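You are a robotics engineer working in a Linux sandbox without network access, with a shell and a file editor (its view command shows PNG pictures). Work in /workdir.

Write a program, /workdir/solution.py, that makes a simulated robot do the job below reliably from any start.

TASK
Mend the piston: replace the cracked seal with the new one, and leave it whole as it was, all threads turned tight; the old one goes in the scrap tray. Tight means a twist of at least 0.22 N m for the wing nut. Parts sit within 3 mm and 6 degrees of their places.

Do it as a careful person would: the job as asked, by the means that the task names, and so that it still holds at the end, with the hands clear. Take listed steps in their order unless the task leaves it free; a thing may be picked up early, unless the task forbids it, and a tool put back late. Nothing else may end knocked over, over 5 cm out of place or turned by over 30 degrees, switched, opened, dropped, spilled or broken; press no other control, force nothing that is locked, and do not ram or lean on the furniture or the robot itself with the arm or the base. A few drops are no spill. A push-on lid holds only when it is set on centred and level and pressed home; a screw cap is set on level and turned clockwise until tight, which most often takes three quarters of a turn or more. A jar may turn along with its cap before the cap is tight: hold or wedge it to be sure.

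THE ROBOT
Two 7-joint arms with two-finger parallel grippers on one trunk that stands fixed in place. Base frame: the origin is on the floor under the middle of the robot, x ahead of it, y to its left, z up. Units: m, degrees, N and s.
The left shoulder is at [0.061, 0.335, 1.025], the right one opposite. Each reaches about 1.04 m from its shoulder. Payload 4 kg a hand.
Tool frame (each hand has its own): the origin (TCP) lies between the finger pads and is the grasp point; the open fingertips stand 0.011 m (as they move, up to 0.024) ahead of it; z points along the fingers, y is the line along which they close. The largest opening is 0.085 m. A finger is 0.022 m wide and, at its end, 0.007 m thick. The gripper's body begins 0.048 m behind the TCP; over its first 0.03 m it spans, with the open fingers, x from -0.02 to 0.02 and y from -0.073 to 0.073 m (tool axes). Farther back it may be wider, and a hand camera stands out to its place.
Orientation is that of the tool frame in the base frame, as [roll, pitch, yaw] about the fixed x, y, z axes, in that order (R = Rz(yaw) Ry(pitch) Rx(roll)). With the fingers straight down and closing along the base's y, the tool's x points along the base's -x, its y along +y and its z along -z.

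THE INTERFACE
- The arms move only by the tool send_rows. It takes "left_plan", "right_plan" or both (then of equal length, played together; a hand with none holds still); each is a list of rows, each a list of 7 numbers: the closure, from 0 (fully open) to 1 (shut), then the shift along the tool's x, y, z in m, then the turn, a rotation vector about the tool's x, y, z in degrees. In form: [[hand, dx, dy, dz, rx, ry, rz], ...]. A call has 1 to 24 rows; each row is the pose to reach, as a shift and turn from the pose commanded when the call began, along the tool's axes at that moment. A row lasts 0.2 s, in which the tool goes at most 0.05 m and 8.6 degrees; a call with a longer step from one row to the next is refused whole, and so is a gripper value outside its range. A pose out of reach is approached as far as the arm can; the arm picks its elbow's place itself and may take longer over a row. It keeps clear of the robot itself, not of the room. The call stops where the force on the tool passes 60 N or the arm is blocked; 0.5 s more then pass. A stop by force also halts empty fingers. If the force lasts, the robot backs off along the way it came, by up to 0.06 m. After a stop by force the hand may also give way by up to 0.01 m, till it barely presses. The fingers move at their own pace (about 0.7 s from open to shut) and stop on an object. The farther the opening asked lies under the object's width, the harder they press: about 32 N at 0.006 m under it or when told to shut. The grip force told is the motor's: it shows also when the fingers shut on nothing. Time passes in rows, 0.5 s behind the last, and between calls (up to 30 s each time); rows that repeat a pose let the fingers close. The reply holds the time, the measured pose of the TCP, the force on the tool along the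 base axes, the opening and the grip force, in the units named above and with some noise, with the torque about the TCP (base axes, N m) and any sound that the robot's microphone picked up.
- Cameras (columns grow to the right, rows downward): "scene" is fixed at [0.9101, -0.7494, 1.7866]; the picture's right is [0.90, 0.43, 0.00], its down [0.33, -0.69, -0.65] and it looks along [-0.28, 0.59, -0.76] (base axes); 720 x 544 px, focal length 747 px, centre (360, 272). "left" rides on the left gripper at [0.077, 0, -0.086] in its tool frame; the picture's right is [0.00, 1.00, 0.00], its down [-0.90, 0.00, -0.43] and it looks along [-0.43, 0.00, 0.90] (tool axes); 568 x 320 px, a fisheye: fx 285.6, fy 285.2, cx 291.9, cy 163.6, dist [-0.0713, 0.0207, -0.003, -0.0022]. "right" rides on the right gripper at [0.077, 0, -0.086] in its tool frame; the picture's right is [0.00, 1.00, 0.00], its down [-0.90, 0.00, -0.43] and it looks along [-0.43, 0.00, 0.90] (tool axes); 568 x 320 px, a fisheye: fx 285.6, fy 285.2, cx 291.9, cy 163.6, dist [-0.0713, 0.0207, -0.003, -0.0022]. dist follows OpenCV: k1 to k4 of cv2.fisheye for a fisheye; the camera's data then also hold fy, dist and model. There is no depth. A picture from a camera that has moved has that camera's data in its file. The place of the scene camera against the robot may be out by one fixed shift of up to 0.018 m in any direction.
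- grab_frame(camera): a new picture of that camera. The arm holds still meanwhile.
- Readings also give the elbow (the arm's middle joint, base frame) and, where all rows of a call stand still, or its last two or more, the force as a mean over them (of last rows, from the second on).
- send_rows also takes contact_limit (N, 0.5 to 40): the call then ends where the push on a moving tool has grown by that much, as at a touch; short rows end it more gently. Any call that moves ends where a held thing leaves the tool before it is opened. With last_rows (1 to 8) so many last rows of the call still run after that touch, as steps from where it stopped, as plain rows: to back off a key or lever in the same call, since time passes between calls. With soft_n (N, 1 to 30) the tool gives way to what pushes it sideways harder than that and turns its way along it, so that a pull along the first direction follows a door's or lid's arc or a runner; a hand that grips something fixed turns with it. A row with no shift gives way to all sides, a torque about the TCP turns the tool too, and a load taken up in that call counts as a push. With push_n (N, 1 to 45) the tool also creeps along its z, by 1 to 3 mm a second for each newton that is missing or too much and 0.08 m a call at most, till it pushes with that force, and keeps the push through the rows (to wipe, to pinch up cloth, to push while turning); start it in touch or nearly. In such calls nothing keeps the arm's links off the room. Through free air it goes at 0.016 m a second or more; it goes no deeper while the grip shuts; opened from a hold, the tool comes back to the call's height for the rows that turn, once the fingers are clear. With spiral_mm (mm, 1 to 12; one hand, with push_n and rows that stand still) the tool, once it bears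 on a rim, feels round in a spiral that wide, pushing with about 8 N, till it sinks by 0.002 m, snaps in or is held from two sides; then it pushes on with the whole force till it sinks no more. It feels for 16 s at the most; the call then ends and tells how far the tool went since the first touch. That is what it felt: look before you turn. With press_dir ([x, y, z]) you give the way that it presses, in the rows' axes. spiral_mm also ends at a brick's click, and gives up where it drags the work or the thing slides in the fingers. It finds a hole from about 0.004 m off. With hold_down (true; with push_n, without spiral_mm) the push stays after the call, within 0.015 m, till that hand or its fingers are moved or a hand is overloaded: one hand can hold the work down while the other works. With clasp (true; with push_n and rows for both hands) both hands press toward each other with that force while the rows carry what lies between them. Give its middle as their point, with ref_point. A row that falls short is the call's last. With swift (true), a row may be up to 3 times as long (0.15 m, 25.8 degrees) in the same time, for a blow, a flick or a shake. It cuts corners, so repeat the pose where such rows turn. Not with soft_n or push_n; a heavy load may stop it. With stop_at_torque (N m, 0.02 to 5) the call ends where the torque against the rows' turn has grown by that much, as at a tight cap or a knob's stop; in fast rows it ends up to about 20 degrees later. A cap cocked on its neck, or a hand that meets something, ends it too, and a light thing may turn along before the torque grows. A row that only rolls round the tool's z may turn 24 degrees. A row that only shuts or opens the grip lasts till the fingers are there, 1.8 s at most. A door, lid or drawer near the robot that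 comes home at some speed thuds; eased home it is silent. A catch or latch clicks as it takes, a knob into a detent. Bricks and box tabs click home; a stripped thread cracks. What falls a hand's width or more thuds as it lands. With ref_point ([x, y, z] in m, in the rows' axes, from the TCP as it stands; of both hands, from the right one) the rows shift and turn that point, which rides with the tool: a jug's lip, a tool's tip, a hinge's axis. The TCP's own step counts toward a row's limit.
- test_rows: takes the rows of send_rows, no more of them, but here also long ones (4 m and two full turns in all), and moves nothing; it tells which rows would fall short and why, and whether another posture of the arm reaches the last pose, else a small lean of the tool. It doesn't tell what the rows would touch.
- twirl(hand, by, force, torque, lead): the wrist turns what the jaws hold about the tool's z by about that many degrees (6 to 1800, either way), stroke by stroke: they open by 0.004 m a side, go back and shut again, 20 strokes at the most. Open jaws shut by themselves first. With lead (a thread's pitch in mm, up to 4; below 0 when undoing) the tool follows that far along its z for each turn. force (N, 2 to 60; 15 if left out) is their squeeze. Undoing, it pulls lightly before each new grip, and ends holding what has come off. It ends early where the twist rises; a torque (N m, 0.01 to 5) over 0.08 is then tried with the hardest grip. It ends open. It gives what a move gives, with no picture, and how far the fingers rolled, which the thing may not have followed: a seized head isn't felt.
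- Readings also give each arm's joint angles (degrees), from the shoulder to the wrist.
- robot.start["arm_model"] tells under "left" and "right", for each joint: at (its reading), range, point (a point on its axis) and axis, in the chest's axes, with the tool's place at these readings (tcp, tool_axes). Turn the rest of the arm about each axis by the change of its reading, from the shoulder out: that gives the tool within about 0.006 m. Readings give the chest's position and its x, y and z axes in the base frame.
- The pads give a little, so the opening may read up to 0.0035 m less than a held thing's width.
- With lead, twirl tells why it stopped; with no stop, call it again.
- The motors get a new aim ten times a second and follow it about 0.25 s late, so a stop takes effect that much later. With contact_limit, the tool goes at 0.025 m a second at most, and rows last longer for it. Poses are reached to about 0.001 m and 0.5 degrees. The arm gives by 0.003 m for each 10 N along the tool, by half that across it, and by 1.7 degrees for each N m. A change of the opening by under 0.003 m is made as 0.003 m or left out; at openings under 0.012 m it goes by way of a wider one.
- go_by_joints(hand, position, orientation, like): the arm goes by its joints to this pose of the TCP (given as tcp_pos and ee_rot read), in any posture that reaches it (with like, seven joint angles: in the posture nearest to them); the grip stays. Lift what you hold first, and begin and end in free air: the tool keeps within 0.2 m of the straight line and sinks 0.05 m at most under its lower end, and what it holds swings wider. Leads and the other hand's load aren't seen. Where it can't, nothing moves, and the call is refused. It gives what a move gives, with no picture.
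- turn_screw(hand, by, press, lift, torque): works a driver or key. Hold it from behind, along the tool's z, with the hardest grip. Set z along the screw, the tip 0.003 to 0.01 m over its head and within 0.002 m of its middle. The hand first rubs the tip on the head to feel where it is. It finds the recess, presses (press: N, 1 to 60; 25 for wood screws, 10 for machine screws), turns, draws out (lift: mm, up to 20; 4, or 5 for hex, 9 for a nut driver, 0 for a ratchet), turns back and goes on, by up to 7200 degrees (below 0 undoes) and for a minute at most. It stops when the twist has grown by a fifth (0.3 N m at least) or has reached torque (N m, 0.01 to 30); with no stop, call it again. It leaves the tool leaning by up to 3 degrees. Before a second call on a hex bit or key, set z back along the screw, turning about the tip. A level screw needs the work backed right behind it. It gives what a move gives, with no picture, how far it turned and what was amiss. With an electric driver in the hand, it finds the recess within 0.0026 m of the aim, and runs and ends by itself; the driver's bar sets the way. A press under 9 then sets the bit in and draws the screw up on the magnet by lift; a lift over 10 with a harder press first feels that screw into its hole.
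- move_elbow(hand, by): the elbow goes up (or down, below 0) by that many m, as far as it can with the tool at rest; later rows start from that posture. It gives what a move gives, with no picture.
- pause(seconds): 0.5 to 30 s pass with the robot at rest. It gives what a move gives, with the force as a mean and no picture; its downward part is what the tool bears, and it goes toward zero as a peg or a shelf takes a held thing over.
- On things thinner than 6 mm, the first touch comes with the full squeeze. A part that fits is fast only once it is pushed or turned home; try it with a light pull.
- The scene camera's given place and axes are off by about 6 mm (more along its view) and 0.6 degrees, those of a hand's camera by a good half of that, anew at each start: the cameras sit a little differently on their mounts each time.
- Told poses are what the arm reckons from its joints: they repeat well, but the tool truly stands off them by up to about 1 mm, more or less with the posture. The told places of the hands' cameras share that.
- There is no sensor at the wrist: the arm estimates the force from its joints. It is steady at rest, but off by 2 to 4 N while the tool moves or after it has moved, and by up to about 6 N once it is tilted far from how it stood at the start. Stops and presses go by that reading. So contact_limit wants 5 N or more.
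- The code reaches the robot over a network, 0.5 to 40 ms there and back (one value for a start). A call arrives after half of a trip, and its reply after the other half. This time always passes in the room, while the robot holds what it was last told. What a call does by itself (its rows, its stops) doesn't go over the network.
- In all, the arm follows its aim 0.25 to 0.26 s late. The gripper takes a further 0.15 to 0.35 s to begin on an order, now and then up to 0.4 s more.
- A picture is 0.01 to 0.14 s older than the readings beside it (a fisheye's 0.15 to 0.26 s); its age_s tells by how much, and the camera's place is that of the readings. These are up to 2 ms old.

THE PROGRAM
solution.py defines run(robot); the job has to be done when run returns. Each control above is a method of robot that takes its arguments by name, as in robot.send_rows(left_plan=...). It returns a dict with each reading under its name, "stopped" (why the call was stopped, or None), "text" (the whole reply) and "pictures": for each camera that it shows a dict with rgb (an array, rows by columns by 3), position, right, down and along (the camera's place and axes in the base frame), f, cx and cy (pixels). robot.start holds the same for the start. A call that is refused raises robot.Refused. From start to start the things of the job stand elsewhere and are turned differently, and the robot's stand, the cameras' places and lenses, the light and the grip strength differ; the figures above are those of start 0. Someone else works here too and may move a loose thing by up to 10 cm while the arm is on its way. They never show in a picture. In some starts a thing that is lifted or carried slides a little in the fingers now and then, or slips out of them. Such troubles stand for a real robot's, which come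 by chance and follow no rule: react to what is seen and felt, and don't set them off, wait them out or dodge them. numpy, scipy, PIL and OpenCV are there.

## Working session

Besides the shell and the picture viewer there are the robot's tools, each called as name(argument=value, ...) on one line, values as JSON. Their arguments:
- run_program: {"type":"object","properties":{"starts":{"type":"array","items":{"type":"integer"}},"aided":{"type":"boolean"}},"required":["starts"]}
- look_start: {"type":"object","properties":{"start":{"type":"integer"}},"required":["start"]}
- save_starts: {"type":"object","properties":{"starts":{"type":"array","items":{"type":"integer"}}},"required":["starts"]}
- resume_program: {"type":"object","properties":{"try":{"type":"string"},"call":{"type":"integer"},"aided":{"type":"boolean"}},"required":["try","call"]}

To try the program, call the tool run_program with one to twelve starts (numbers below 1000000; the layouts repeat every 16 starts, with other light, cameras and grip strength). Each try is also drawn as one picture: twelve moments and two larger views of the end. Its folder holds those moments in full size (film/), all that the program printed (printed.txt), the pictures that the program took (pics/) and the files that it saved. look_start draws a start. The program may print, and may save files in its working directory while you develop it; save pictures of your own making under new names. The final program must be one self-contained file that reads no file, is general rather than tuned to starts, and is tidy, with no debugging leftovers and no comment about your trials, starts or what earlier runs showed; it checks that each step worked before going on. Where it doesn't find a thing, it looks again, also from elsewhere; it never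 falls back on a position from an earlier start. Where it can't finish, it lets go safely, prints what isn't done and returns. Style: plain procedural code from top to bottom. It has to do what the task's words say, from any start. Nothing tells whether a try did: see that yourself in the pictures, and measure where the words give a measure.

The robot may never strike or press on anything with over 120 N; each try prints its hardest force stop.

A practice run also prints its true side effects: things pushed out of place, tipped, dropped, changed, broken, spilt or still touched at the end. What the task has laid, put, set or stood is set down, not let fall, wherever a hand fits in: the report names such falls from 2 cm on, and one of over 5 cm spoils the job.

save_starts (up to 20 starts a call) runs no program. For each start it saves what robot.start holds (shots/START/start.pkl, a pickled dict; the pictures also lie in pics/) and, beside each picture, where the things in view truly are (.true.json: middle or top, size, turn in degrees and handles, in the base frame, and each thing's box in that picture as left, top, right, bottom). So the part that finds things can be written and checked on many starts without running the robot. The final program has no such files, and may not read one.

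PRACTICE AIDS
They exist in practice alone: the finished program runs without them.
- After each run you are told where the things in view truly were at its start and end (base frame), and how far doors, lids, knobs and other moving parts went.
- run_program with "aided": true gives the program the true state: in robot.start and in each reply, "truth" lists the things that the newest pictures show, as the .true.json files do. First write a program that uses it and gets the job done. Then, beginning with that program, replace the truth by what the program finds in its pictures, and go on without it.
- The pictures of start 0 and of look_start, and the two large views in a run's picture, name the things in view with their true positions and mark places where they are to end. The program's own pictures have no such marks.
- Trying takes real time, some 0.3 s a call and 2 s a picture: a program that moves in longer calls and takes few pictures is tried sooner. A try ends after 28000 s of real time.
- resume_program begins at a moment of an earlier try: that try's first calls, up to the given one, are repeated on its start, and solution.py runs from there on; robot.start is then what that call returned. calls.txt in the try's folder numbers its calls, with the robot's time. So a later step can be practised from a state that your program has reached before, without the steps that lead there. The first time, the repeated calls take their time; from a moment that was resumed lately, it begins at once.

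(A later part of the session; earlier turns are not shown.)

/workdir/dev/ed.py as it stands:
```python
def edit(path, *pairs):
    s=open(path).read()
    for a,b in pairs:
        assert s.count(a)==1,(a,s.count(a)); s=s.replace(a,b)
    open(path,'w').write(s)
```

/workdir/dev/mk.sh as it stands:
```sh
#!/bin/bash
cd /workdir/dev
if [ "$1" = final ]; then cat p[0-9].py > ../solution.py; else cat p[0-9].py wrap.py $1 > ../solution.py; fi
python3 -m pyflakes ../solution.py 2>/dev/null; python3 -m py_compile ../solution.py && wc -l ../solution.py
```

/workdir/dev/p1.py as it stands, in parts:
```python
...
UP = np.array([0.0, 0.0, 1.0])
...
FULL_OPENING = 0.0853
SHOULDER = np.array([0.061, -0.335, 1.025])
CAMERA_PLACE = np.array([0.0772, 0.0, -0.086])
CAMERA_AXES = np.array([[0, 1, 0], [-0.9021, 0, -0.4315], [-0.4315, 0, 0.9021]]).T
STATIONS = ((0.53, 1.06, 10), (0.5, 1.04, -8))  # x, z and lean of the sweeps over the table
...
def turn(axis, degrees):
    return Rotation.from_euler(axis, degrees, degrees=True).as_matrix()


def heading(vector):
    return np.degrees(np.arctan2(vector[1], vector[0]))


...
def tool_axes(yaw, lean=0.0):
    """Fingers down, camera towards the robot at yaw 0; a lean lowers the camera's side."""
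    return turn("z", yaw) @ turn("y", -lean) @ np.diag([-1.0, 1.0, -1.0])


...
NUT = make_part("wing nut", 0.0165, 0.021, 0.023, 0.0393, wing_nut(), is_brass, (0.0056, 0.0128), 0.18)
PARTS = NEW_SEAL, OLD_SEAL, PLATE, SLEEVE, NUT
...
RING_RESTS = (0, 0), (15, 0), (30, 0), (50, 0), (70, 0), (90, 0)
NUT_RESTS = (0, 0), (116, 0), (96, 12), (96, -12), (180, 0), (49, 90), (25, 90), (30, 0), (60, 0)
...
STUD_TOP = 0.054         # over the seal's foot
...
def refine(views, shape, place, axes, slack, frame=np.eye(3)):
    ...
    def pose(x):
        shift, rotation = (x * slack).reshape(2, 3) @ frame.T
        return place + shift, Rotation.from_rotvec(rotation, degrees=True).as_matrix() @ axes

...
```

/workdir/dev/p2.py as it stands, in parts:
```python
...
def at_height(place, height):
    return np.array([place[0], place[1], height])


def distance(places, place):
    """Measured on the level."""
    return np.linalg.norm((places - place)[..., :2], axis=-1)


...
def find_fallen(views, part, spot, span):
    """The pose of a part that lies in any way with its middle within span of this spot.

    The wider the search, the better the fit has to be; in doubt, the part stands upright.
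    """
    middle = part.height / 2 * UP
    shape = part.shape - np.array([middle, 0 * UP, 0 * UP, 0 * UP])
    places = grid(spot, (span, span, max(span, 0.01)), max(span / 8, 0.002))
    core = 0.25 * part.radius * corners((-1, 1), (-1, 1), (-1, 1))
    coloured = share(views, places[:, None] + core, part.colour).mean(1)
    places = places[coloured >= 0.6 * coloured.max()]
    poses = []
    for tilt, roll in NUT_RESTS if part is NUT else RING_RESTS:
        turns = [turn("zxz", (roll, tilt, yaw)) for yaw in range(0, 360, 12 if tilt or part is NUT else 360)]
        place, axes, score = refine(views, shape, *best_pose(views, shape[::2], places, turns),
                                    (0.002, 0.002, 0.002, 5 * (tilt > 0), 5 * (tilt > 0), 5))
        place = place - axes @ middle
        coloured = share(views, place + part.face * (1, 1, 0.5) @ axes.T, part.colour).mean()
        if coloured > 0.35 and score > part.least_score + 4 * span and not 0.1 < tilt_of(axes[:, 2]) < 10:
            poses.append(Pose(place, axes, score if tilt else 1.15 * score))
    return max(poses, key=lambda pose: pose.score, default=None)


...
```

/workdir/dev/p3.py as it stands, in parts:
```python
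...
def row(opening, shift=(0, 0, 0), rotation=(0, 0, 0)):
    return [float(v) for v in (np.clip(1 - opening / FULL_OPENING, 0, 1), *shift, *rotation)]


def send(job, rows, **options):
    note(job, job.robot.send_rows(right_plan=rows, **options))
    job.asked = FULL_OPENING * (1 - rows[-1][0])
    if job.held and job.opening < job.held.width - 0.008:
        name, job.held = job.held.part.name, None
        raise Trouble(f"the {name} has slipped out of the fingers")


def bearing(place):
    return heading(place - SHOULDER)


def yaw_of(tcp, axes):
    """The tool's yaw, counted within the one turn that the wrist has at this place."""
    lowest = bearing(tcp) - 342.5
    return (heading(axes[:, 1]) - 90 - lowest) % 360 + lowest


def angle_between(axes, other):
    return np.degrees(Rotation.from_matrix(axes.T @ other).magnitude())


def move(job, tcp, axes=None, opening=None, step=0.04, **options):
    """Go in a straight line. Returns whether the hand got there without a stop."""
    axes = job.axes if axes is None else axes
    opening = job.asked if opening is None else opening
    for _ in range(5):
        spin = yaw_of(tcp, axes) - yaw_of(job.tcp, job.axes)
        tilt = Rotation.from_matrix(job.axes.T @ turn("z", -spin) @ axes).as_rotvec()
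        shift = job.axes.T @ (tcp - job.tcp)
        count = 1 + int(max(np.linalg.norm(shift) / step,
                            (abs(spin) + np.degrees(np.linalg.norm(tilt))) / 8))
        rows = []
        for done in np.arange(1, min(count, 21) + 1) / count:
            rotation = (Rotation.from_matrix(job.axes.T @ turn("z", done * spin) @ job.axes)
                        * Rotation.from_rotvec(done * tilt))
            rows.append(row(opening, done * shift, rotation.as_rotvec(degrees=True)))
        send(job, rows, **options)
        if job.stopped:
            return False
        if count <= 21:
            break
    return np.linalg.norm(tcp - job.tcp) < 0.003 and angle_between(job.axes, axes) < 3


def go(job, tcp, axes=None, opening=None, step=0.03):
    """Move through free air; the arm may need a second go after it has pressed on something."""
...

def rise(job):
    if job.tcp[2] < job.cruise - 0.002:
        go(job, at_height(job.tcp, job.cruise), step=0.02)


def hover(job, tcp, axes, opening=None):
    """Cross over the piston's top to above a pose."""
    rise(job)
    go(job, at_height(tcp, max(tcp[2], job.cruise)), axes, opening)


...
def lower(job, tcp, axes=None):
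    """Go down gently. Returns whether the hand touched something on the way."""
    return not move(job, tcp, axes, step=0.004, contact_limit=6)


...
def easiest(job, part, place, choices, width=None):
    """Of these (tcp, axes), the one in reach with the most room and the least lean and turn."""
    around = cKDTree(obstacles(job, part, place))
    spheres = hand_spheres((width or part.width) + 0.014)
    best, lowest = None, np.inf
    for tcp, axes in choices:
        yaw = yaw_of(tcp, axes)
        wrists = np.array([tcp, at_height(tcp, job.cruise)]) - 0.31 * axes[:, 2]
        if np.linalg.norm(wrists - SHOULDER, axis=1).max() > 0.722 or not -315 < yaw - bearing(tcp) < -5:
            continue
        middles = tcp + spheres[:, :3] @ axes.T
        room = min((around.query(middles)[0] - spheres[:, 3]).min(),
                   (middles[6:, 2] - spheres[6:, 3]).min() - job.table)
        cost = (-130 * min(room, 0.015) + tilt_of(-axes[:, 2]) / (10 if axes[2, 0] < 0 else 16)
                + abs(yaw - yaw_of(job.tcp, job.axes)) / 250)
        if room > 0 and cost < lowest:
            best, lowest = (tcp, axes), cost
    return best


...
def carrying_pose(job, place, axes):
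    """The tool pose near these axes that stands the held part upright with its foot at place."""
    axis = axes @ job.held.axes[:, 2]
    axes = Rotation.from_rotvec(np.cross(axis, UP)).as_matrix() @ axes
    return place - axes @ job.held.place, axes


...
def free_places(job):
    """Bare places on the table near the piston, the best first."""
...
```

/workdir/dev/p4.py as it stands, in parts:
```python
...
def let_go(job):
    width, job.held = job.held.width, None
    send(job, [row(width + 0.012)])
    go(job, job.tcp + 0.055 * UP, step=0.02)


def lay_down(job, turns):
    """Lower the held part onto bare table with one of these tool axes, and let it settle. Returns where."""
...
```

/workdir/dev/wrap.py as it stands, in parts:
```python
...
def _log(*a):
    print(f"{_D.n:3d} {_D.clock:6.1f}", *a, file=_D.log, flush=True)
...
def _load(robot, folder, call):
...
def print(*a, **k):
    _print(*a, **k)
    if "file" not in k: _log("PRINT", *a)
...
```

```bash
cd /workdir/dev; cat p4.py
```

```text
# ---------------------------------------------------------------- looking around

def sweep(job, x, height, lean):
    views = []
    for y in (-0.28, -0.21, -0.14, -0.07, 0.0):
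        go(job, np.array([x, y, height]), tool_axes(0, lean), FULL_OPENING)
        views.append(look(job))
    return views


def search(job, views, part):
    """Look for a part standing anywhere on the table, away from the others."""
    places = grid(at_height(job.piston, job.table), (0.36, 0.36, 0), 0.0025)
    for points in outlines(job, part):
        places = places[distance(places, points.mean(0)) > 0.03]
    return find_standing(views, part, places)


def survey(job):
    """Park the left arm, calibrate the camera and find the things of the job."""
    job.robot.go_by_joints(hand="left", position=[0.36, 0.42, 1.1], orientation=[180, 0, -150],
                           like=[-28, 1, -11, 96, 0, 83, 165])
    go_home(job)
    sweeps = [sweep(job, *station) for station in STATIONS]
    job.first_views = sum(sweeps, [])
    job.mount, score = calibrate_camera(job.first_views)
    for view in job.first_views:
        mount_camera(view, job.mount)
    for views in sweeps:
        job.piston = find_piston(views) if score > 0.4 else None
        if job.piston is None:
            continue
        job.table, job.cruise = job.piston[2] - STACK_HEIGHT, job.piston[2] + 0.11
        job.home_yaw = bearing(job.piston) - 25
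        job.marks = surface_points(views, job.table)
        job.board = board_points(job.marks[distance(job.marks, job.piston) > 0.06], job.table)
        job.tray = find_tray(views, at_height(job.piston, job.table), 0.45)
        job.poses[NEW_SEAL.name] = search(job, views, NEW_SEAL)
        if job.tray and job.poses[NEW_SEAL.name]:
            return
    raise Trouble("the piston, the scrap tray and the new seal were not all found")


def set_table_height(job, height):
    """All heights hang on the table's."""
    change = (height - job.table) * UP
    job.table, job.piston = height, job.piston + change
    job.tray = Pose(job.tray.place + change, job.tray.axes)
    job.poses = {name: pose and Pose(pose.place + change, pose.axes) for name, pose in job.poses.items()}


def measure_piston(job):
    """Look at the built-up piston from three sides. Returns how high the nut is over its seat."""
    views = []
    for yaw in (0, -90, -180):
        go(job, job.piston + 0.1 * UP, tool_axes(job.home_yaw + yaw), FULL_OPENING)
        views.append(look(job))
    piston = fit_piston(views, grid(job.piston, (0.008,) * 3, 0.001))
    if piston is None:
        raise Trouble("the piston was not seen from close by")
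    set_table_height(job, piston[2] - STACK_HEIGHT)
    job.piston = piston
    turns = [turn("z", yaw) for yaw in range(0, 180, 4)]
    job.block_axes = best_pose(views, BLOCK_SHAPE, piston[None], turns)[1]
    places = grid(piston + (NUT.seat + THREAD / 2) * UP, (0.001, 0.001, THREAD / 2 + 0.001), 0.001)
    job.poses[NUT.name] = find_part(views, NUT, places, turns, (0.001, 0.001, 0.002, 0, 0, 5))
    if job.poses[NUT.name] is None:
        raise Trouble("the wing nut was not seen on the piston")
    return job.poses[NUT.name].place[2] - piston[2] - NUT.seat


def seat_of(job, part):
    """Where a part comes to rest on the stud; the nut stays on top of the thread."""
    return job.piston + (part.seat + THREAD * (part is NUT)) * UP


def examine(job, part, spot, spans=(0.012,)):
    """Look at a spot from three sides, and note the pose of the part if it lies there."""
    inward = heading(job.piston - spot) if distance(spot, job.piston) > 0.012 else job.home_yaw - 90
    leans = [turn("z", bearing(spot)) @ turn("y", -lean) @ turn("z", -bearing(spot)) for lean in (0, 20, 40)]
    views = []
    for side in np.array([-75, 0, 75]) + 35 * ((job.mishaps + 1) % 3 - 1):
        turns = [lean @ tool_axes(inward + side + yaw) for lean in leans for yaw in (0, -25, 25)]
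        pose = easiest(job, part, spot, [(spot - gap * axes[:, 2], axes)
                                         for gap in (0.08, 0.12, 0.16, 0.2) for axes in turns], 0.06)
        if pose:
            approach(job, *pose, 0.074)
            views.append(look(job))
    job.poses[part.name] = None
    for span in spans if views else ():
        job.poses[part.name] = job.poses[part.name] or find_fallen(views, part, spot, span)
    return job.poses[part.name]


def look_for(job, part):
    """Sweep the table again, and examine what is new on it and then the top of the piston."""
    go_home(job)
    views = sum((sweep(job, *station) for station in STATIONS), [])
    middle = at_height(job.piston, job.table)
    job.tray = find_tray(views, middle, 0.45) or job.tray
    for view in views:
        for points in outlines(job, part):
            blank_out(view, (points[:, None] + corners(*[(-0.005, 0.005)] * 3)).reshape(-1, 3))
    places = ground_under(job, grid(middle, (0.36, 0.36, 0), 0.004)) + 0.012 * UP
    for spot in new_spots(views, job.first_views, places, part.radius):
        if examine(job, part, spot):
            return
    if examine(job, part, seat_of(job, part) + part.height / 2 * UP, (0.004, 0.024)):
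        return
    pose = search(job, views, part)
    if not (pose and examine(job, part, pose.place + part.height / 2 * UP)):
        raise Trouble(f"the {part.name} was not found")


def is_upright(pose):
    return pose.axes[2, 2] > 0.999


def confirm(job, part, span):
    """Whether the part stands within span of where it was noted; its pose is noted anew."""
    place = job.poses[part.name].place
    pose = job.poses[part.name] = (find_standing([look(job)], part, grid(place, (span, span, 0), 0.001))
                                   or examine(job, part, place + part.height / 2 * UP))
    return pose and is_upright(pose) and np.linalg.norm(pose.place - place) < span + 0.002


# ---------------------------------------------------------------- taking and putting

def note_hold(job, part):
    """The part has gone from its noted pose into the fingers."""
    place, axes, _ = job.poses.pop(part.name)
    job.held = SimpleNamespace(part=part, width=job.opening, axes=job.axes.T @ axes,
                               place=(place - job.tcp) @ job.axes * (1, 0, 1))


def foot(job):
    return job.tcp + job.axes @ job.held.place


def take(job, part, tcp, axes, width, least):
    """Come down on a part that is this wide between the pads, grip it and lift it."""
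    approach(job, tcp + 0.055 * UP, axes, width + 0.014)
    if not lower(job, tcp, axes) or job.tcp[2] < tcp[2] + 0.003:
        send(job, [row(0)])
    if not least < job.opening < width + 0.004:
        job.poses[part.name] = None
        raise Trouble(f"the fingers did not get hold of the {part.name}")
    note_hold(job, part)
    go(job, job.tcp + 0.012 * UP, step=0.004)
    rise(job)


def let_go(job):
    width, job.held = job.held.width, None
    send(job, [row(width + 0.012)])
    go(job, job.tcp + 0.055 * UP, step=0.02)


def lay_down(job, turns):
    """Lower the held part onto bare table with one of these tool axes, and let it settle. Returns where."""
    part, width = job.held.part, job.held.width
    points = job.held.place + part.shape[:, 0] @ job.held.axes.T
    middle = job.held.place + part.height / 2 * job.held.axes[:, 2]
    points = np.concatenate([points, corners((-0.011, 0.011), (0,), (fingertip(width),))])
    for place in free_places(job):
        choices = [(at_height(place - axes @ middle, job.table - (points @ axes[2]).min()), axes) for axes in turns]
        pose = easiest(job, part, place, choices, width)
        if pose:
            tcp, axes = pose
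            approach(job, tcp + 0.03 * UP, axes)
            lower(job, tcp - 0.012 * UP, axes)
            let_go(job)
            return place
    raise Trouble("there is no room on the table")


def set_right(job, part):
    """Move a part that lies over or is hemmed in onto bare table.

    A hand that slants over its top swings it upright on the way. Where there is no room
    for that, the part is laid down as it is, but with its top towards the robot.
    """
    place, axes, _ = job.poses[part.name]
    points = place + part.shape[:, 0] @ axes.T
    middle = place + 0.6 * part.height * axes[:, 2]
    floor = max(ground_under(job, middle)[2] - 0.001, points[:, 2].min() - 0.004)
    under = at_height(middle, max(middle[2] - 0.012, floor))
    tilt = tilt_of(axes[:, 2])
    way = heading(axes[:, 2] if 10 < tilt < 150 else axes[:, 1])
    leans = range(-56, 41, 8)
    swings = [(yaw, lean) for yaw, swing in ((way, tilt), (way + 180, -tilt)) for lean in leans
              if -92 < lean + swing < 56 or tilt > 150]
    others = [[(way + side + half, lean) for half in (0, 180) for lean in leans] for side in (90, 0, 30, -30, 60, -60)]
    for grips in [swings] + others:
        width = np.ptp(points @ tool_axes(*grips[0])[:, 1]) if grips else 0
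        pose = easiest(job, part, under, [grip_pose(under, tool_axes(*grip), width) for grip in grips], width)
        if pose:
            break
    else:
        job.poses[part.name] = None
        raise Trouble(f"the hand can't get at the {part.name}")
    take(job, part, *pose, width, least=0.008)
    if grips is swings:
        top = job.held.axes[:, 2]
        lean = np.clip(np.degrees(np.arctan2(-top[0], -top[2])), -64, 42)
        turns = [tool_axes(yaw, lean) for yaw in range(0, 360, 15)]
    else:
        turns = [turn("z", job.home_yaw + 180 - way - yaw) @ job.axes for yaw in (0, 15, 30, 45)]
    examine(job, part, lay_down(job, turns) + 0.01 * UP)


def pick_up(job, part):
    """Find the part if need be, set it right if need be, and take it upright."""
    for _ in range(6):
        if not job.poses.get(part.name):
            look_for(job, part)
        pose = is_upright(job.poses[part.name]) and plan_grip(job, part)
        if not pose:
            set_right(job, part)
            continue
        approach(job, pose[0] + 0.055 * UP, pose[1], part.width + 0.014)
        pose = confirm(job, part, 0.012) and plan_grip(job, part)
        if pose:
            return take(job, part, *pose, part.width, least=part.width - 0.004)
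    raise Trouble(f"the {part.name} could not be taken upright")


def check_grip(job):
    """See how the part lies in the fingers now: it may have slid down."""
    held, view = job.held, look(job)
    frame = np.stack([np.cross(job.axes[:, 1], UP), job.axes[:, 1], UP], 1)
    places = grid(foot(job) - 0.002 * UP, (0, 0, 0.007), 0.0007)
    turns = [job.axes @ held.axes @ turn("z", yaw) for yaw in (range(-24, 25, 6) if held.part is NUT else [0])]
    pose = find_part([view], held.part, places, turns, (0, 0.001, 0.002, 0, 0, 4 * (held.part is NUT)), frame)
    if pose:
        held.place, held.axes = (pose.place - job.tcp) @ job.axes * (1, 0, 1), job.axes.T @ pose.axes
    return view


def release(job, place, span):
    """Let the part go where it stands, and see that it stays there."""
    part = job.held.part
    job.poses[part.name] = Pose(place, turn("z", heading(job.axes @ job.held.axes[:, 0])))
    let_go(job)
    if not confirm(job, part, span):
        raise Trouble(f"the {part.name} did not stay where it was put")


def set_down(job, place):
    """Stand the held part at this place; the touch also tells the table's height."""
    tcp, axes = carrying_pose(job, place, job.axes)
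    go(job, tcp + 0.03 * UP, axes, step=0.02)
    if not lower(job, tcp - 0.012 * UP, axes) or foot(job)[2] > place[2] + 0.01:
        job.marks = np.concatenate([job.marks, [place]])
        raise Trouble(f"there is no level ground for the {job.held.part.name} here")
    over_table = place[2] - job.table
    misfit = min(foot(job)[2], job.tcp[2] - fingertip(job.opening)) - place[2]
    if abs(misfit) < 0.003 and job.axes[2, 2] < -0.999:
        job.touches.append(job.table + misfit)
        set_table_height(job, np.median(job.touches))
    release(job, at_height(place, job.table + over_table), 0.012)


def set_aside(job):
    for place in free_places(job):
        pose = plan_release(job, place)
        if pose:
            hover(job, *pose)
            check_grip(job)
            return set_down(job, place)
    raise Trouble("there is no room on the table")


def scrap(job):
    """Stand the held part in the middle of the tray, wherever that is now."""
    for _ in range(4):
        planned = job.tray.place
        pose = plan_release(job, planned + TRAY_FLOOR * UP)
        if pose is None:
            raise Trouble("the hand can't get at the scrap tray")
        hover(job, *pose)
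        view = check_grip(job)
        blank_out(view, foot(job) + np.concatenate([circle(0.033, z, 12) for z in (0, 0.02)]))
        tray = find_tray([view], planned, 0.14)
        if tray is None:
            break
        job.tray = tray
        if distance(tray.place, planned) < 0.015:
            return set_down(job, tray.place + TRAY_FLOOR * UP)
    raise Trouble("the scrap tray is no longer where it was")


def put_on_stud(job):
    """Lower the held part over the stud till it sits on the one below, or the nut on the thread.

    The nut is set on so turned that its wings will stand as before once it is tight.
    """
    part = job.held.part
    seat = seat_of(job, part)
    yaw = job.wings + ODD_TURN - heading(job.axes @ job.held.axes[:, 0])
    pose = part is NUT and plan_release(job, seat, (yaw, yaw + 180)) or plan_release(job, seat)
    if pose is None:
        raise Trouble(f"the hand can't bring the {part.name} to the piston")
    hover(job, *pose)
    for _ in range(3):
        check_grip(job)
        tcp, axes = carrying_pose(job, seat, job.axes)
        go(job, tcp + (job.piston[2] + STUD_TOP + 0.008 - seat[2]) * UP, axes, step=0.01)
        lower(job, tcp - 0.012 * UP, axes)
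        if foot(job)[2] > seat[2] + 0.004:
            check_grip(job)
        if foot(job)[2] > seat[2] + 0.004:
            send(job, [row(job.asked)] * 3, push_n=8, spiral_mm=4, press_dir=list(job.axes.T @ -UP))
            lower(job, at_height(job.tcp, tcp[2] - 0.012))
        if foot(job)[2] < seat[2] + 0.004:
            return release(job, seat, 0.003)
        rise(job)
    raise Trouble(f"the {part.name} does not go onto the stud")


def carry(job, part, put):
    if not job.held:
        pick_up(job, part)
    put(job)


# ---------------------------------------------------------------- the wing nut

def roll_rows(opening, degrees, sink=0.0):
    """Rows that turn the hand clockwise about the stud."""
    count = 1 + int(abs(degrees) / 23)
    return [row(opening, (0, 0, sink * k / count), (0, 0, degrees * k / count)) for k in range(1, count + 1)]


def grip_nut(job, height):
    """Take the nut across its hub, with its foot at this height over its seat. Returns the yaw."""
    yaw = job.home_yaw - (job.home_yaw - heading(job.poses[NUT.name].axes[:, 0])) % 180
    tcp, axes = grip_pose(job.piston + (NUT.seat + height + 0.002) * UP, tool_axes(yaw), NUT.width)
    approach(job, tcp + 0.03 * UP, axes, 0.054)
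    if lower(job, tcp, axes):
        raise Trouble("the fingers met something beside the wing nut")
    send(job, [row(0)])
    return yaw


def regrip_nut(job, degrees):
    """Let the nut go, swing the hand back and take the nut again."""
    back = roll_rows(0.054, degrees)
    send(job, [row(0.054)] + back + back[-1:] + [row(0, rotation=(0, 0, degrees))])
    if job.stopped or abs(job.opening - NUT.width) > 0.005:
        raise Trouble("the fingers lost the wing nut")


def unscrew_nut(job):
    """Turn the nut off in half turns, and lift it once the piston stays behind."""
    height = np.clip(measure_piston(job), 0, THREAD)
    if job.wings is None:
        job.wings = heading(job.poses[NUT.name].axes[:, 0])
        job.poses.update({part.name: Pose(seat_of(job, part)) for part in (OLD_SEAL, PLATE, SLEEVE)})
    degrees = job.home_yaw - grip_nut(job, height)
    for _ in range(24):
        send(job, roll_rows(0, -degrees, -PITCH * degrees / 360 * (height < THREAD)))
        height += PITCH * degrees / 360
        if height > THREAD + 0.0004:
            send(job, [row(0, (0, 0, -0.002 * k)) for k in range(1, 5)])
            piston = fit_piston([look(job)], grid(job.piston + 0.003 * UP, (0.001, 0.001, 0.007), 0.001))
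            if piston is not None and piston[2] < job.piston[2] + 0.003:
                job.poses[NUT.name] = Pose(seat_of(job, NUT) + 0.008 * UP, turn("z", job.home_yaw))
                job.screwed = False
                return note_hold(job, NUT)
            send(job, [row(0, (0, 0, 0.002 * k)) for k in range(1, 5)])
        degrees = 180
        regrip_nut(job, degrees)
    raise Trouble("the wing nut does not come off")


def tighten(job, zero):
    """Turn on in small steps till the nut is tight and its wings stand as before.

    zero is what the twist reads on a loose nut. Returns False if the nut is still loose.
    """
    twists = [0.0]
    for step in range(24):
        send(job, roll_rows(0, 4) * 4)
        twists.append(job.twist - zero)
        twist = np.mean(twists[-2:])
        to_go = (yaw_of(job.tcp, job.axes) + WING_LAG - job.wings + 90) % 180 - 90
        if twist > FIRM or twist > TIGHT and to_go < 2:
            return True
        if step > 5 and np.mean(twists[-4:]) < 0.1:
            break
    return twist > TIGHT


def screw_nut(job):
    """Run the nut down in half turns and tighten it."""
    yaw = grip_nut(job, THREAD)
    job.screwed = True
    end, sunk, idle = job.home_yaw - 180, 0.0, [job.twist]
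    for _ in range(22):
        sink = min(PITCH * (yaw - end) / 360, THREAD - sunk)
        send(job, roll_rows(0, yaw - end, sink), stop_at_torque=0.3)
        sunk += sink
        if not job.stopped:
            idle.append(job.twist)
        elif tighten(job, np.median(idle[-6:])):
            return clear_hand(job)
        yaw = yaw_of(job.tcp, job.axes)
        if yaw < end + 20:
            regrip_nut(job, -180)
            yaw += 180
    raise Trouble("the wing nut does not take the thread")


def fasten_nut(job):
    """Put the nut on and screw it tight; after a failed go it is first taken off again."""
    if job.screwed:
        unscrew_nut(job)
    carry(job, NUT, put_on_stud)
    screw_nut(job)
    if abs(measure_piston(job)) > 0.002:
        raise Trouble("the wing nut is tight but not on its seat")


# ---------------------------------------------------------------- the job

def check_scrap(job):
    """See that the cracked seal still lies in the tray, and put it back if not."""
    pose = job.poses.get(OLD_SEAL.name)
    if pose:
        approach(job, at_height(pose.place, job.cruise), tool_axes(job.home_yaw), FULL_OPENING)
    if not (pose and confirm(job, OLD_SEAL, 0.012)):
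        look_for(job, OLD_SEAL)
    if distance(job.poses[OLD_SEAL.name].place, job.tray.place) > 0.03:
        carry(job, OLD_SEAL, scrap)


def clear_hand(job):
    """Put down what the hand holds, or open it where it is, and rise clear of the work."""
    if job.held:
        lay_down(job, [turn("z", yaw) @ job.axes for yaw in range(0, 360, 15)])
    elif job.asked == 0 and job.opening > 0.003:
        send(job, [row(job.opening + 0.012)])
    rise(job)


def persist(job, step, *arguments):
    """Do a step; after a mishap, clear the hand and begin it again. Returns whether it is done."""
    for attempt in range(6):
        try:
            if attempt:
                clear_hand(job)
            step(job, *arguments)
            return True
        except (Trouble, job.robot.Refused) as trouble:
            print(f"Mishap: {trouble}.")
            job.mishaps += 1
    return False


STEPS = (
    ("find the things", survey),
    ("unscrew the wing nut", unscrew_nut),
    ("set the wing nut aside", carry, NUT, set_aside),
    ("set the spacer sleeve aside", carry, SLEEVE, set_aside),
    ("set the backing plate aside", carry, PLATE, set_aside),
    ("put the cracked seal in the scrap tray", carry, OLD_SEAL, scrap),
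    ("put the new seal on", carry, NEW_SEAL, put_on_stud),
    ("put the backing plate on", carry, PLATE, put_on_stud),
    ("put the spacer sleeve on", carry, SLEEVE, put_on_stud),
    ("screw the wing nut tight", fasten_nut),
    ("see that the cracked seal is still in the tray", check_scrap))


def run(robot):
    job = SimpleNamespace(robot=robot, mount=np.zeros(6), asked=FULL_OPENING, cruise=0.0, held=None,
                          poses={}, touches=[], wings=None, screwed=True, mishaps=0)
    note(job, robot.start)
    for k, (_, *step) in enumerate(STEPS):
        if not persist(job, *step):
            print("Not done:", "; ".join(name for name, *_ in STEPS[k:]) + ".")
            break
    else:
        print("The piston has its new seal, and the cracked one lies in the scrap tray.")
    if not persist(job, clear_hand) and job.held:
        lower(job, at_height(job.tcp, job.table))
        let_go(job)
    persist(job, go_home)
```

```bash
cd /workdir/dev; cat wrap.py; echo ------; cat t2.py; echo -----; cat t3.py; echo ----; cat ed.py; cd ../w; for f in lg.sh ev.sh sr.sh tr.sh; do echo "# $f"; cat $f; done; ls ../runs | tail -20
```

```text
# ======== DEV WRAPPER (not part of the final program) ========
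import pickle as _pk, time as _tm, traceback as _tb
_D = SimpleNamespace(n=0, t0=_tm.time(), last=None, truth={}, pics=0, log=open("log.txt", "w"), clock=0)
def _log(*a):
    print(f"{_D.n:3d} {_D.clock:6.1f}", *a, file=_D.log, flush=True)
def _mm(v): return np.round(np.asarray(v) * 1000, 1).tolist()
class _Robot:
    def __init__(s, r): s.r = r; s.start = r.start; s.Refused = r.Refused; _D.last = r.start
    def __getattr__(s, name):
        f = getattr(s.r, name)
        def call(**kw):
            _D.n += 1
            if _D.n > 1000 or _tm.time() - _D.t0 > 3000: raise SystemError("cap")
            r = f(**kw)
            for t in r.get("truth") or []: _D.truth[t["name"]] = t
            if name == "grab_frame":
                q = dict(r); q["arm"] = {k: v for k, v in _D.last.items() if k not in ("pictures", "truth")}
                q["mount"] = _D.job.mount if hasattr(_D, "job") else np.zeros(6)
                _pk.dump(q, open(f"v{_D.n:03d}.pkl", "wb"))
            elif "right_tcp_pos" in r:
                _D.last = r; _D.clock = r["clock"]
                if True:
                    ex = [l for l in r["text"].split("\n") if not l.startswith(("left", "right_", "chest", "clock", "right joints"))]
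                    _log(name[:4], {k: v for k, v in kw.items() if k not in ("right_plan", "position", "orientation", "like")} or "", _mm(r["right_tcp_pos"]), r["right_ee_rot"], "w", r["right_width"], "F", r["right_contact_force"], "Mz", r["right_moment"][2], "j567", r["right_joint angles"][4:], *[e[:110] for e in ex])
            return r
        return call
def _true(name):
    t = _D.truth.get(name)
    return (np.array([*t["centre"][:2], t["foot_top_z"][0]]), t["yaw"], t["tilt"]) if t else (np.full(3, np.nan), 0, 0)
def _spy(name, after=None):
    f = globals()[name]
    def g(*a, **k):
        if a and hasattr(a[0], "robot"): _D.job = a[0]
        if not after: _log(">>", name, *[x.name for x in a if hasattr(x, "name")])
        t = _tm.process_time(); r = f(*a, **k)
        if after: after(r, _tm.process_time() - t, *a)
        return r
    globals()[name] = g
def _after_part(r, dt, views, part, *a):
    tr = _true(part.name)
    if r is None: return _log("   find", part.name, "NONE", "true", _mm(tr[0]), tr[1:], f"{dt:.1f}s")
    _log("   find", part.name, _mm(r[0]), "err", _mm(r[0] + part.height / 2 * r[1][:, 2] - np.array(_D.truth[part.name]["centre"] if part.name in _D.truth else [np.nan] * 3)), "tilt", round(tilt_of(r[1][:, 2])), "yaw", round(np.degrees(np.arctan2(r[1][1, 0], r[1][0, 0]))), "true", tr[1:], "score", round(r.score, 2), f"{dt:.1f}s")
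_spy("find_part", _after_part)
_spy("fit_piston", lambda r, dt, *a: _log("   piston", None if r is None else (_mm(r), _mm(r - _true("backing plate")[0] + 0.018 * UP))))
_spy("find_tray", lambda r, dt, *a: _log("   tray", None if r is None else (_mm(r[0]), _mm(r[0] - _true("scrap tray")[0])), f"{dt:.1f}s"))
_spy("set_table_height", lambda r, dt, job, h: _log("   table", _mm(h)))
_spy("calibrate_camera", lambda r, dt, *a: _log("   mount", _mm(r[0]), round(r[1], 2)))
_spy("find_fallen", _after_part)
_spy("new_spots", lambda r, dt, *a: _log("   spots", _mm(r)))
_spy("measure_piston", lambda r, dt, job: _log("   nut height", _mm(r)))
for _n in "survey unscrew_nut pick_up set_aside scrap put_on_stud screw_nut tighten look_for set_down set_right lay_down examine check_scrap".split(): _spy(_n)
def _dump(job, tag):
    d = {k: v for k, v in vars(job).items() if k not in ("robot", "first_views", "held")}
    d["poses"] = {k: p and tuple(p) for k, p in job.poses.items()}; d["tray"] = tuple(job.tray)
    d["held"] = job.held and dict(vars(job.held), part=job.held.part.name)
    _pk.dump(d, open(f"job{_D.n:03d}_{tag}.pkl", "wb"))
_persist = persist
def persist(job, step, *a):
    if hasattr(job, "tray"): _dump(job, "_".join([step.__name__] + [getattr(x, "name", None) or x.__name__ for x in a]).replace(" ", ""))
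    return _persist(job, step, *a)
def _load(robot, folder, call):
    import glob
    d = _pk.load(open(glob.glob(f"/workdir/runs/{folder}/job{call:03d}_*.pkl")[0], "rb"))
    job = SimpleNamespace(**dict(dict(mishaps=0), **d)); job.robot = robot; _D.job = job
    job.poses = {k: p and Pose(*p) for k, p in job.poses.items()}; job.tray = Pose(*job.tray)
    if job.held: job.held = SimpleNamespace(**dict(job.held, part=[p for p in PARTS if p.name == job.held["part"]][0]))
    job.first_views = []
    for f in sorted(glob.glob(f"/workdir/runs/{folder}/v*.pkl"))[:10]:
        r = _pk.load(open(f, "rb")); a = r["arm"]
        job.first_views.append(make_view(r["pictures"]["right"], np.array(a["right_tcp_pos"]), Rotation.from_euler("xyz", a["right_ee_rot"], degrees=True).as_matrix(), a["right_width"], job.mount))
    note(job, robot.start)
    return job
_print = print
def print(*a, **k):
    _print(*a, **k)
    if "file" not in k: _log("PRINT", *a)
_run = run
def run(robot):
    try: globals().get('_test', _run)(_Robot(robot))
    except Exception: _print(_tb.format_exc()[-1500:]); _log(_tb.format_exc())
    _print("calls", _D.n, "clock", _D.clock, "real", round(_tm.time() - _D.t0))
------

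_rng = None
def _drop(job, lean, height, yaw=0, off=None, roll=0):
    part = job.held.part
    place = free_places(job)[0] if off is None else job.piston + np.array([*off, 0])
    axes = tool_axes(job.home_yaw + yaw, lean) @ turn('z', roll)
    z = (job.table if off is None else job.piston[2] + STUD_TOP) + height
    tcp = at_height(place, z) - axes @ job.held.place
    hover(job, tcp, axes); go(job, tcp, axes)
    job.held = None
    send(job, [row(FULL_OPENING)] * 4)
    rise(job)
    job.poses[part.name] = None
    _log("DROPPED", part.name)

def _test(robot):
    job = _load(robot, "017_start42", 78)
    _drop(job, -80, 0.06, -160, roll=25)
    print(persist(job, carry, NUT, set_aside))
-----

def _test(robot):
    global STEPS
    rng = np.random.default_rng(int(abs(sum(robot.start["right_joint angles"])) * 1000) + int(robot.start["pictures"]["right"]["rgb"].sum() % 1000))
    def shaky(put):
        state = {"n": 0}
        def g(job):
            state["n"] += 1
            if state["n"] == 1 and rng.random() < 0.6:
                part = job.held.part
                kind = rng.choice(["stud", "stud", "edge", "table"])
                r = {"stud": rng.uniform(0, 0.003), "edge": rng.uniform(0.006, 0.045), "table": rng.uniform(0.05, 0.1)}[kind]
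                a = np.radians(rng.uniform(-250, -30))
                place = job.piston + r * np.array([np.cos(a), np.sin(a), 0])
                tcp, axes = carrying_pose(job, place, tool_axes(job.home_yaw - 30, 0) if abs(job.held.axes[2, 2]) > 0.999 else job.axes)
                hover(job, tcp, axes)
                job.held = None
                send(job, [row(job.opening + 0.01)] * 3)
                _log("DROP", part.name, kind, round(r * 1000))
                raise Trouble("dropped on purpose")
            return put(job)
        g.__name__ = put.__name__
        return g
    STEPS = tuple((s[0], s[1], s[2], shaky(s[3])) if len(s) == 4 else s for s in STEPS[:-2]) + (("nut on", carry, NUT, shaky(put_on_stud)),)
    _run(robot)
----
def edit(path, *pairs):
    s=open(path).read()
    for a,b in pairs:
        assert s.count(a)==1,(a,s.count(a)); s=s.replace(a,b)
    open(path,'w').write(s)
# lg.sh
#!/bin/bash
sed -e "s/right joints allow a turn about the tool's z of: \[[^]]*\]//" -e "s/{'contact_limit': 6}/CL/" -e 's/ send / /' -e 's/(right hand): the//' -e 's/; the commanded.*//' -e 's/, /,/g' /workdir/runs/$1/log.txt
# ev.sh
#!/bin/bash
# events: drops, examine results, mishaps
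/workdir/w/lg.sh $1 | awk '/>> examine/{e=1} /DROP|PRINT|spots|>> set_right|Error|stopped: /{ if($0 !~ /on purpose/) print} e&&/find/{print; if($0 !~ /NONE/) e=0}' | sed -e 's/  */ /g' -e 's/find [a-z]* \([a-z]*\) /\1 /' | cut -c1-135
# sr.sh
#!/bin/bash
/workdir/w/lg.sh $1 | grep -v paus | sed -e 's/ Mz .* j567/ j/' | cut -c1-140 | awk '/>> set_right/{p=1} />> (examine|look_for)/{p=0} p||/find|PRINT|DROP/'
# tr.sh
#!/bin/bash
# compact view around each PRINT
/workdir/w/lg.sh $1 | grep -v paus | sed -e 's/ Mz .* j7 [-0-9.]*//' | awk -v B=${2:-7} '{L[NR]=$0} /PRINT (Mishap|Not)/{for(i=NR-B;i<=NR;i++) if(i>last) print L[i]; last=NR; f=1; print "--"} f&&/find/{if(NR>last){print L[NR]; n++; if(n>=2){f=0;n=0}}}' | cut -c1-165
017_start42
017_start44
018_start42
019_start42
020_start42
021_start42
022_start42
023_start42
024_start50
024_start51
024_start52
024_start53
025_start51
025_start54
025_start55
025_start56
025_start57
025_start58
025_start59
025_start60
```

```bash
cd /workdir/dev; mkdir -p old3; cp p?.py wrap.py old3/
python3 - <<'E'
from ed import edit
edit('p1.py',
('''SHOULDER = np.array([0.061, -0.335, 1.025])
''','''SHOULDER = np.array([0.061, -0.335, 1.025])
WRIST, REACH = 0.31, 0.722  # the wrist's distance from the TCP, and its greatest from the shoulder
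'''))
edit('p2.py',
('''    poses = []
    for tilt, roll in NUT_RESTS if part is NUT else RING_RESTS:
''','''    rests, least = (NUT_RESTS, 0.18) if part is NUT else (RING_RESTS, 0.31)
    poses = []
    for tilt, roll in rests:
'''),
('score > part.least_score + 4 * span','score > least + 4 * span'))
edit('p3.py',
('''def angle_between(axes, other):''','''def swing(vector, other):
    """The shortest rotation vector from one direction to another, in degrees."""
    normal = np.cross(vector, other)
    size = np.linalg.norm(normal) + 1e-12
    return normal / size * np.degrees(np.arctan2(size, vector @ other))


def rotated(vector):
    return Rotation.from_rotvec(vector, degrees=True).as_matrix()


def angle_between(axes, other):'''),
('''        spin = yaw_of(tcp, axes) - yaw_of(job.tcp, job.axes)
        tilt = Rotation.from_matrix(job.axes.T @ turn("z", -spin) @ axes).as_rotvec()
        shift = job.axes.T @ (tcp - job.tcp)
        count = 1 + int(max(np.linalg.norm(shift) / step,
                            (abs(spin) + np.degrees(np.linalg.norm(tilt))) / 8))
        rows = []
        for done in np.arange(1, min(count, 21) + 1) / count:
            rotation = (Rotation.from_matrix(job.axes.T @ turn("z", done * spin) @ job.axes)
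                        * Rotation.from_rotvec(done * tilt))
            rows.append(row(opening, done * shift, rotation.as_rotvec(degrees=True)))
''','''        shift, goal = job.axes.T @ (tcp - job.tcp), job.axes.T @ axes
        tilt = swing(UP, goal[:, 2])
        roll = heading(rotated(-tilt) @ goal[:, 0])
        roll += 360 * round((yaw_of(job.tcp, job.axes) - yaw_of(tcp, axes) - roll) / 360)
        count = 1 + int(max(np.linalg.norm(shift) / step, np.hypot(roll, np.linalg.norm(tilt)) / 8))
        rows = []
        for done in np.arange(1, min(count, 21) + 1) / count:
            rotation = Rotation.from_matrix(rotated(done * tilt) @ turn("z", done * roll))
            rows.append(row(opening, done * shift, rotation.as_rotvec(degrees=True)))
'''),
('''def rise(job):
    if job.tcp[2] < job.cruise - 0.002:
        go(job, at_height(job.tcp, job.cruise), step=0.02)
''','''def above(job, tcp, axes):
    """The place over tcp that clears the piston's top, drawn in if it is beyond the arm's reach."""
    place = at_height(tcp, max(tcp[2], job.cruise))
    arm = place - WRIST * axes[:, 2] - SHOULDER
    return place - at_height(arm, 0) * max(1 - np.sqrt(REACH ** 2 - arm[2] ** 2) / np.hypot(*arm[:2]), 0)


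def rise(job):
    if job.tcp[2] < job.cruise - 0.002:
        go(job, above(job, job.tcp, job.axes), step=0.02)
'''),
('''    go(job, at_height(tcp, max(tcp[2], job.cruise)), axes, opening)
''','''    go(job, above(job, tcp, axes), axes, opening)
'''),
('''        wrists = np.array([tcp, at_height(tcp, job.cruise)]) - 0.31 * axes[:, 2]
        if np.linalg.norm(wrists - SHOULDER, axis=1).max() > 0.722 or not -315 < yaw - bearing(tcp) < -5:
            continue
''','''        wrists = np.array([tcp, tcp + 0.055 * UP]) - WRIST * axes[:, 2]
        if np.linalg.norm(wrists - SHOULDER, axis=1).max() > REACH or not -315 < yaw - bearing(tcp) < -5:
            continue
'''),
('''                + abs(yaw - yaw_of(job.tcp, job.axes)) / 250)
''','''                + abs(yaw - yaw_of(job.tcp, job.axes)) / 250 + 100 * distance(above(job, tcp, axes), tcp))
'''),
('''    axis = axes @ job.held.axes[:, 2]
    axes = Rotation.from_rotvec(np.cross(axis, UP)).as_matrix() @ axes
''','''    axes = rotated(swing(axes @ job.held.axes[:, 2], UP)) @ axes
'''))
edit('p1.py',
('''def heading(vector):''','''def rotated(vector):
    return Rotation.from_rotvec(vector, degrees=True).as_matrix()


def swing(vector, other):
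    """The shortest rotation vector from one direction to another."""
    normal = np.cross(vector, other)
    size = np.linalg.norm(normal) + 1e-12
    return normal / size * np.degrees(np.arctan2(size, vector @ other))


def heading(vector):'''),
('Rotation.from_rotvec(rotation, degrees=True).as_matrix() @ axes','rotated(rotation) @ axes'))
edit('p3.py',
('''def swing(vector, other):
    """The shortest rotation vector from one direction to another, in degrees."""
    normal = np.cross(vector, other)
    size = np.linalg.norm(normal) + 1e-12
    return normal / size * np.degrees(np.arctan2(size, vector @ other))


def rotated(vector):
    return Rotation.from_rotvec(vector, degrees=True).as_matrix()


''',''))
edit('p4.py',
('''def persist(job, step''','''def leave_here(job):
    """Lower what the hand holds till it touches, and let it go."""
    if job.held:
        lower(job, at_height(job.tcp, job.table))
        let_go(job)


def persist(job, step'''),
('''    if not persist(job, clear_hand) and job.held:
        lower(job, at_height(job.tcp, job.table))
        let_go(job)
''','''    if not persist(job, clear_hand):
        persist(job, leave_here)
'''))
E
grep -n "swing" p?.py
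```

```text
p1.py:33:    """How far the pads' ends stand ahead of the TCP: they swing forward as they shut."""
p1.py:45:def swing(vector, other):
p3.py:49:        tilt = swing(UP, goal[:, 2])
p3.py:194:    axes = rotated(swing(axes @ job.held.axes[:, 2], UP)) @ axes
p4.py:182:    A hand that slants over its top swings it upright on the way. Where there is no room
p4.py:193:    swings = [(yaw, lean) for yaw, swing in ((way, tilt), (way + 180, -tilt)) for lean in leans
p4.py:194:              if -92 < lean + swing < 56 or tilt > 150]
p4.py:196:    for grips in [swings] + others:
p4.py:205:    if grips is swings:
p4.py:349:    """Let the nut go, swing the hand back and take the nut again."""
```

```bash
cd /workdir/dev; python3 - <<'E'
from ed import edit
edit('p4.py',('''    swings = [(yaw, lean) for yaw, swing in ((way, tilt), (way + 180, -tilt)) for lean in leans
              if -92 < lean + swing < 56 or tilt > 150]
''','''    swings = [(yaw, lean) for yaw, change in ((way, tilt), (way + 180, -tilt)) for lean in leans
              if -92 < lean + change < 56 or tilt > 150]
'''))
E
cat > t4.py <<'E'

def _drop(job, lean, height, yaw=0, off=None, roll=0):
    part = job.held.part
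    place = free_places(job)[0] if off is None else job.piston + np.array([*off, 0])
    axes = tool_axes(job.home_yaw + yaw, lean) @ turn('z', roll)
    z = (job.table if off is None else job.piston[2] + STUD_TOP) + height
    tcp = at_height(place, z) - axes @ job.held.place
    hover(job, tcp, axes); go(job, tcp, axes)
    job.held = None
    send(job, [row(FULL_OPENING)] * 4)
    rise(job)
    job.poses[part.name] = None
    _log("DROPPED", part.name)

def _flip(job):
    # lay the nut on its side, regrip from the other side, lay it down upside down
    lay_down(job, [tool_axes(yaw, -64) for yaw in range(0, 360, 15)])

def _test(robot):
    job = _load(robot, "017_start42", 78)
    _drop(job, -80, 0.06, -160, roll=25)
    print(persist(job, carry, NUT, set_aside))
E
grep -l "180" /workdir/runs/025_*/log.txt | head; for r in 025_start5{4,5,6,7,8,9} 025_start60; do echo == $r; ../w/ev.sh $r | grep -n -i "tilt 1[678]" | head -3; done
```

```text
/workdir/runs/025_start51/log.txt
/workdir/runs/025_start54/log.txt
/workdir/runs/025_start55/log.txt
/workdir/runs/025_start56/log.txt
/workdir/runs/025_start57/log.txt
/workdir/runs/025_start58/log.txt
/workdir/runs/025_start59/log.txt
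/workdir/runs/025_start60/log.txt
== 025_start54
13:452 726.7 nut [589.5,13.7,743.8] err [-0.3,-0.4,0.3] tilt 179 yaw -40 true (140.0,180) score 0.35 11.7s
15:480 782.2 nut [728.3,-185.0,743.8] err [0.3,0.3,0.3] tilt 178 yaw 72 true (73.0,179) score 0.33 12.6s
19:539 877.0 nut [726.2,-184.1,745.2] err [0.2,0.1,1.7] tilt 179 yaw 27 true (28.0,180) score 0.35 11.7s
== 025_start55
== 025_start56
== 025_start57
== 025_start58
== 025_start59
== 025_start60
```

```bash
cd /workdir/w; ./ev.sh 025_start54 | tail -14; ls ../runs/025_start54 | grep job; for r in 025_start5{1,5,6,7,8,9} 025_start60; do echo == $r; ./ev.sh $r | grep -i "PRINT" | head -8; done
```

```text
593 965.0 nut NONE true [1122.0,-1465.0,-7.0] (75.0,96) 8.6s
593 965.0 nut [636.2,-70.4,710.3] err [-485.8,1394.6,713.8] tilt 0 yaw 122 true (75.0,96) score 0.19 11.1s
593 965.0 PRINT Mishap: the wing nut was not found.
624 1017.8 spots []
636 1033.4 nut NONE true [1122.0,-1465.0,-7.0] (75.0,96) 3.0s
636 1033.4 nut NONE true [1122.0,-1465.0,-7.0] (75.0,96) 4.8s
636 1033.4 nut NONE true [1122.0,-1465.0,-7.0] (75.0,96) 13.1s
636 1033.4 PRINT Mishap: the wing nut was not found.
667 1081.6 spots []
679 1096.7 nut NONE true [1122.0,-1465.0,-7.0] (75.0,96) 1.7s
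679 1096.7 nut NONE true [1122.0,-1465.0,-7.0] (75.0,96) 8.7s
679 1096.7 nut [635.6,-71.0,711.5] err [-486.4,1394.0,715.0] tilt 0 yaw 120 true (75.0,96) score 0.18 10.8s
679 1096.7 PRINT Mishap: the wing nut was not found.
679 1096.7 PRINT Not done: nut on.
job032_unscrew_nut.pkl
job076_carry_wingnut_set_aside.pkl
job144_carry_spacersleeve_set_aside.pkl
job163_carry_backingplate_set_aside.pkl
job239_carry_crackedseal_scrap.pkl
job258_carry_newseal_put_on_stud.pkl
job341_carry_backingplate_put_on_stud.pkl
job375_carry_spacersleeve_put_on_stud.pkl
job394_carry_wingnut_g.pkl
job679_clear_hand.pkl
job679_go_home.pkl
== 025_start51
162 315.6 PRINT Mishap: the hand did not get to its place (out of reach).
449 790.9 PRINT Mishap: the fingers did not get hold of the cracked seal.
497 847.3 PRINT Mishap: the hand did not get to its place (out of reach).
700 1138.9 PRINT The piston has its new seal,and the cracked one lies in the scrap tray.
== 025_start55
238 357.8 PRINT Mishap: the cracked seal was not found.
293 453.8 PRINT Mishap: the hand did not get to its place (stopped in row 1 arm was blocked
295 455.7 PRINT Mishap: the hand did not get to its place (stopped in row 1 arm was blocked
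297 457.8 PRINT Mishap: the hand did not get to its place (stopped in row 1 arm was blocked
299 459.7 PRINT Mishap: the hand did not get to its place (stopped in row 1 arm was blocked
299 459.7 PRINT Not done: put the cracked seal in the scrap tray; put the new seal on; put the backing plate on; put the spacer sleeve 
301 461.7 PRINT Mishap: the hand did not get to its place (stopped in row 1 arm was blocked
303 463.6 PRINT Mishap: the hand did not get to its place (stopped in row 1 arm was blocked
== 025_start56
479 731.0 PRINT The piston has its new seal,and the cracked one lies in the scrap tray.
== 025_start57
406 684.3 PRINT Mishap: the hand can't get at the backing plate.
452 758.3 PRINT Mishap: the hand can't get at the backing plate.
499 831.2 PRINT Mishap: the hand can't get at the backing plate.
546 907.5 PRINT Mishap: the hand can't get at the backing plate.
592 980.0 PRINT Mishap: the hand can't get at the backing plate.
592 980.0 PRINT Not done: put the backing plate on; put the spacer sleeve on; nut on.
== 025_start58
124 226.7 PRINT Mishap: the wing nut was not found.
168 292.8 PRINT Mishap: the wing nut was not found.
211 359.9 PRINT Mishap: the wing nut was not found.
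254 421.1 PRINT Mishap: the wing nut was not found.
298 492.4 PRINT Mishap: the wing nut was not found.
298 492.4 PRINT Not done: set the wing nut aside; set the spacer sleeve aside; set the backing plate aside; put the cracked seal in the
== 025_start59
577 938.4 PRINT Mishap: the spacer sleeve was not found.
626 1026.8 PRINT Mishap: the fingers did not get hold of the spacer sleeve.
670 1071.2 PRINT Mishap: the spacer sleeve was not found.
714 1146.3 PRINT Mishap: the spacer sleeve was not found.
757 1217.5 PRINT Mishap: the spacer sleeve was not found.
757 1217.5 PRINT Not done: put the spacer sleeve on; nut on.
== 025_start60
155 269.4 PRINT Mishap: the spacer sleeve has slipped out of the fingers.
472 757.6 PRINT Mishap: the backing plate has slipped out of the fingers.
626 956.1 PRINT The piston has its new seal,and the cracked one lies in the scrap tray.
```

```bash
cd /workdir/w; ./lg.sh 025_start54 | grep -n -E "DROP|>> look_for|>> set_right" | tail -12 | cut -c1-100; ./lg.sh 025_start57 | grep -E "DROP|>> look_for|>> set_right|PRINT" | cut -c1-100 | head -20; ls ../runs/025_start57 | grep job; tail -3 ../runs/025_start57/calls.txt | cut -c1-150; sed -n 408,414p ../runs/025_start54/calls.txt | cut -c1-150
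```

```text
172:176  311.1 DROP backing plate stud 2
175:176  311.1 >> look_for backing plate
274:277  438.2 >> look_for new seal
398:407  679.8 DROP wing nut table 57
401:407  679.8 >> look_for wing nut
438:452  726.7 >> set_right wing nut
467:480  782.2 >> set_right wing nut
485:493  816.9 >> look_for wing nut
523:539  877.0 >> set_right wing nut
537:549  909.9 >> look_for wing nut
577:593  965.0 >> look_for wing nut
616:636 1033.4 >> look_for wing nut
119  252.8 DROP backing plate table 69
119  252.8 PRINT Mishap: dropped on purpose.
119  252.8 >> look_for backing plate
242  434.9 DROP cracked seal table 78
242  434.9 PRINT Mishap: dropped on purpose.
242  434.9 >> look_for cracked seal
287  483.1 >> set_right cracked seal
360  634.3 DROP backing plate edge 7
360  634.3 PRINT Mishap: dropped on purpose.
360  634.3 >> look_for backing plate
406  684.3 >> set_right backing plate
406  684.3 PRINT Mishap: the hand can't get at the backing plate.
406  684.3 >> look_for backing plate
452  758.3 >> set_right backing plate
452  758.3 PRINT Mishap: the hand can't get at the backing plate.
453  776.3 >> look_for backing plate
499  831.2 >> set_right backing plate
499  831.2 PRINT Mishap: the hand can't get at the backing plate.
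500  850.3 >> look_for backing plate
546  907.5 >> set_right backing plate
job032_unscrew_nut.pkl
job078_carry_wingnut_set_aside.pkl
job088_carry_spacersleeve_set_aside.pkl
job107_carry_backingplate_set_aside.pkl
job230_carry_crackedseal_scrap.pkl
job328_carry_newseal_put_on_stud.pkl
job347_carry_backingplate_put_on_stud.pkl
job592_clear_hand.pkl
job593_go_home.pkl
592 980.0 s grab_frame
593 996.0 s send_rows
594 1002.8 s go_by_joints
408 682.6 s go_by_joints
409 684.0 s send_rows
410 685.1 s pause
411 685.1 s grab_frame
412 686.3 s send_rows
413 687.3 s pause
414 687.3 s grab_frame
```

```bash
cd /workdir/dev; cat > t5.py <<'E'

def _test(robot):
    folder, call, lost, put = open("/workdir/dev/res.txt").read().strip().split(",")
    job = _load(robot, folder, int(call))
    part = [p for p in PARTS if p.name == lost][0]
    job.held = None; job.poses[lost] = None; job.asked = job.opening
    print(persist(job, carry, part, globals()[put]))
    persist(job, go_home)
E
echo "025_start54,394,wing nut,put_on_stud" > res.txt; ./mk.sh t5.py
```

```text
1320 ../solution.py
```

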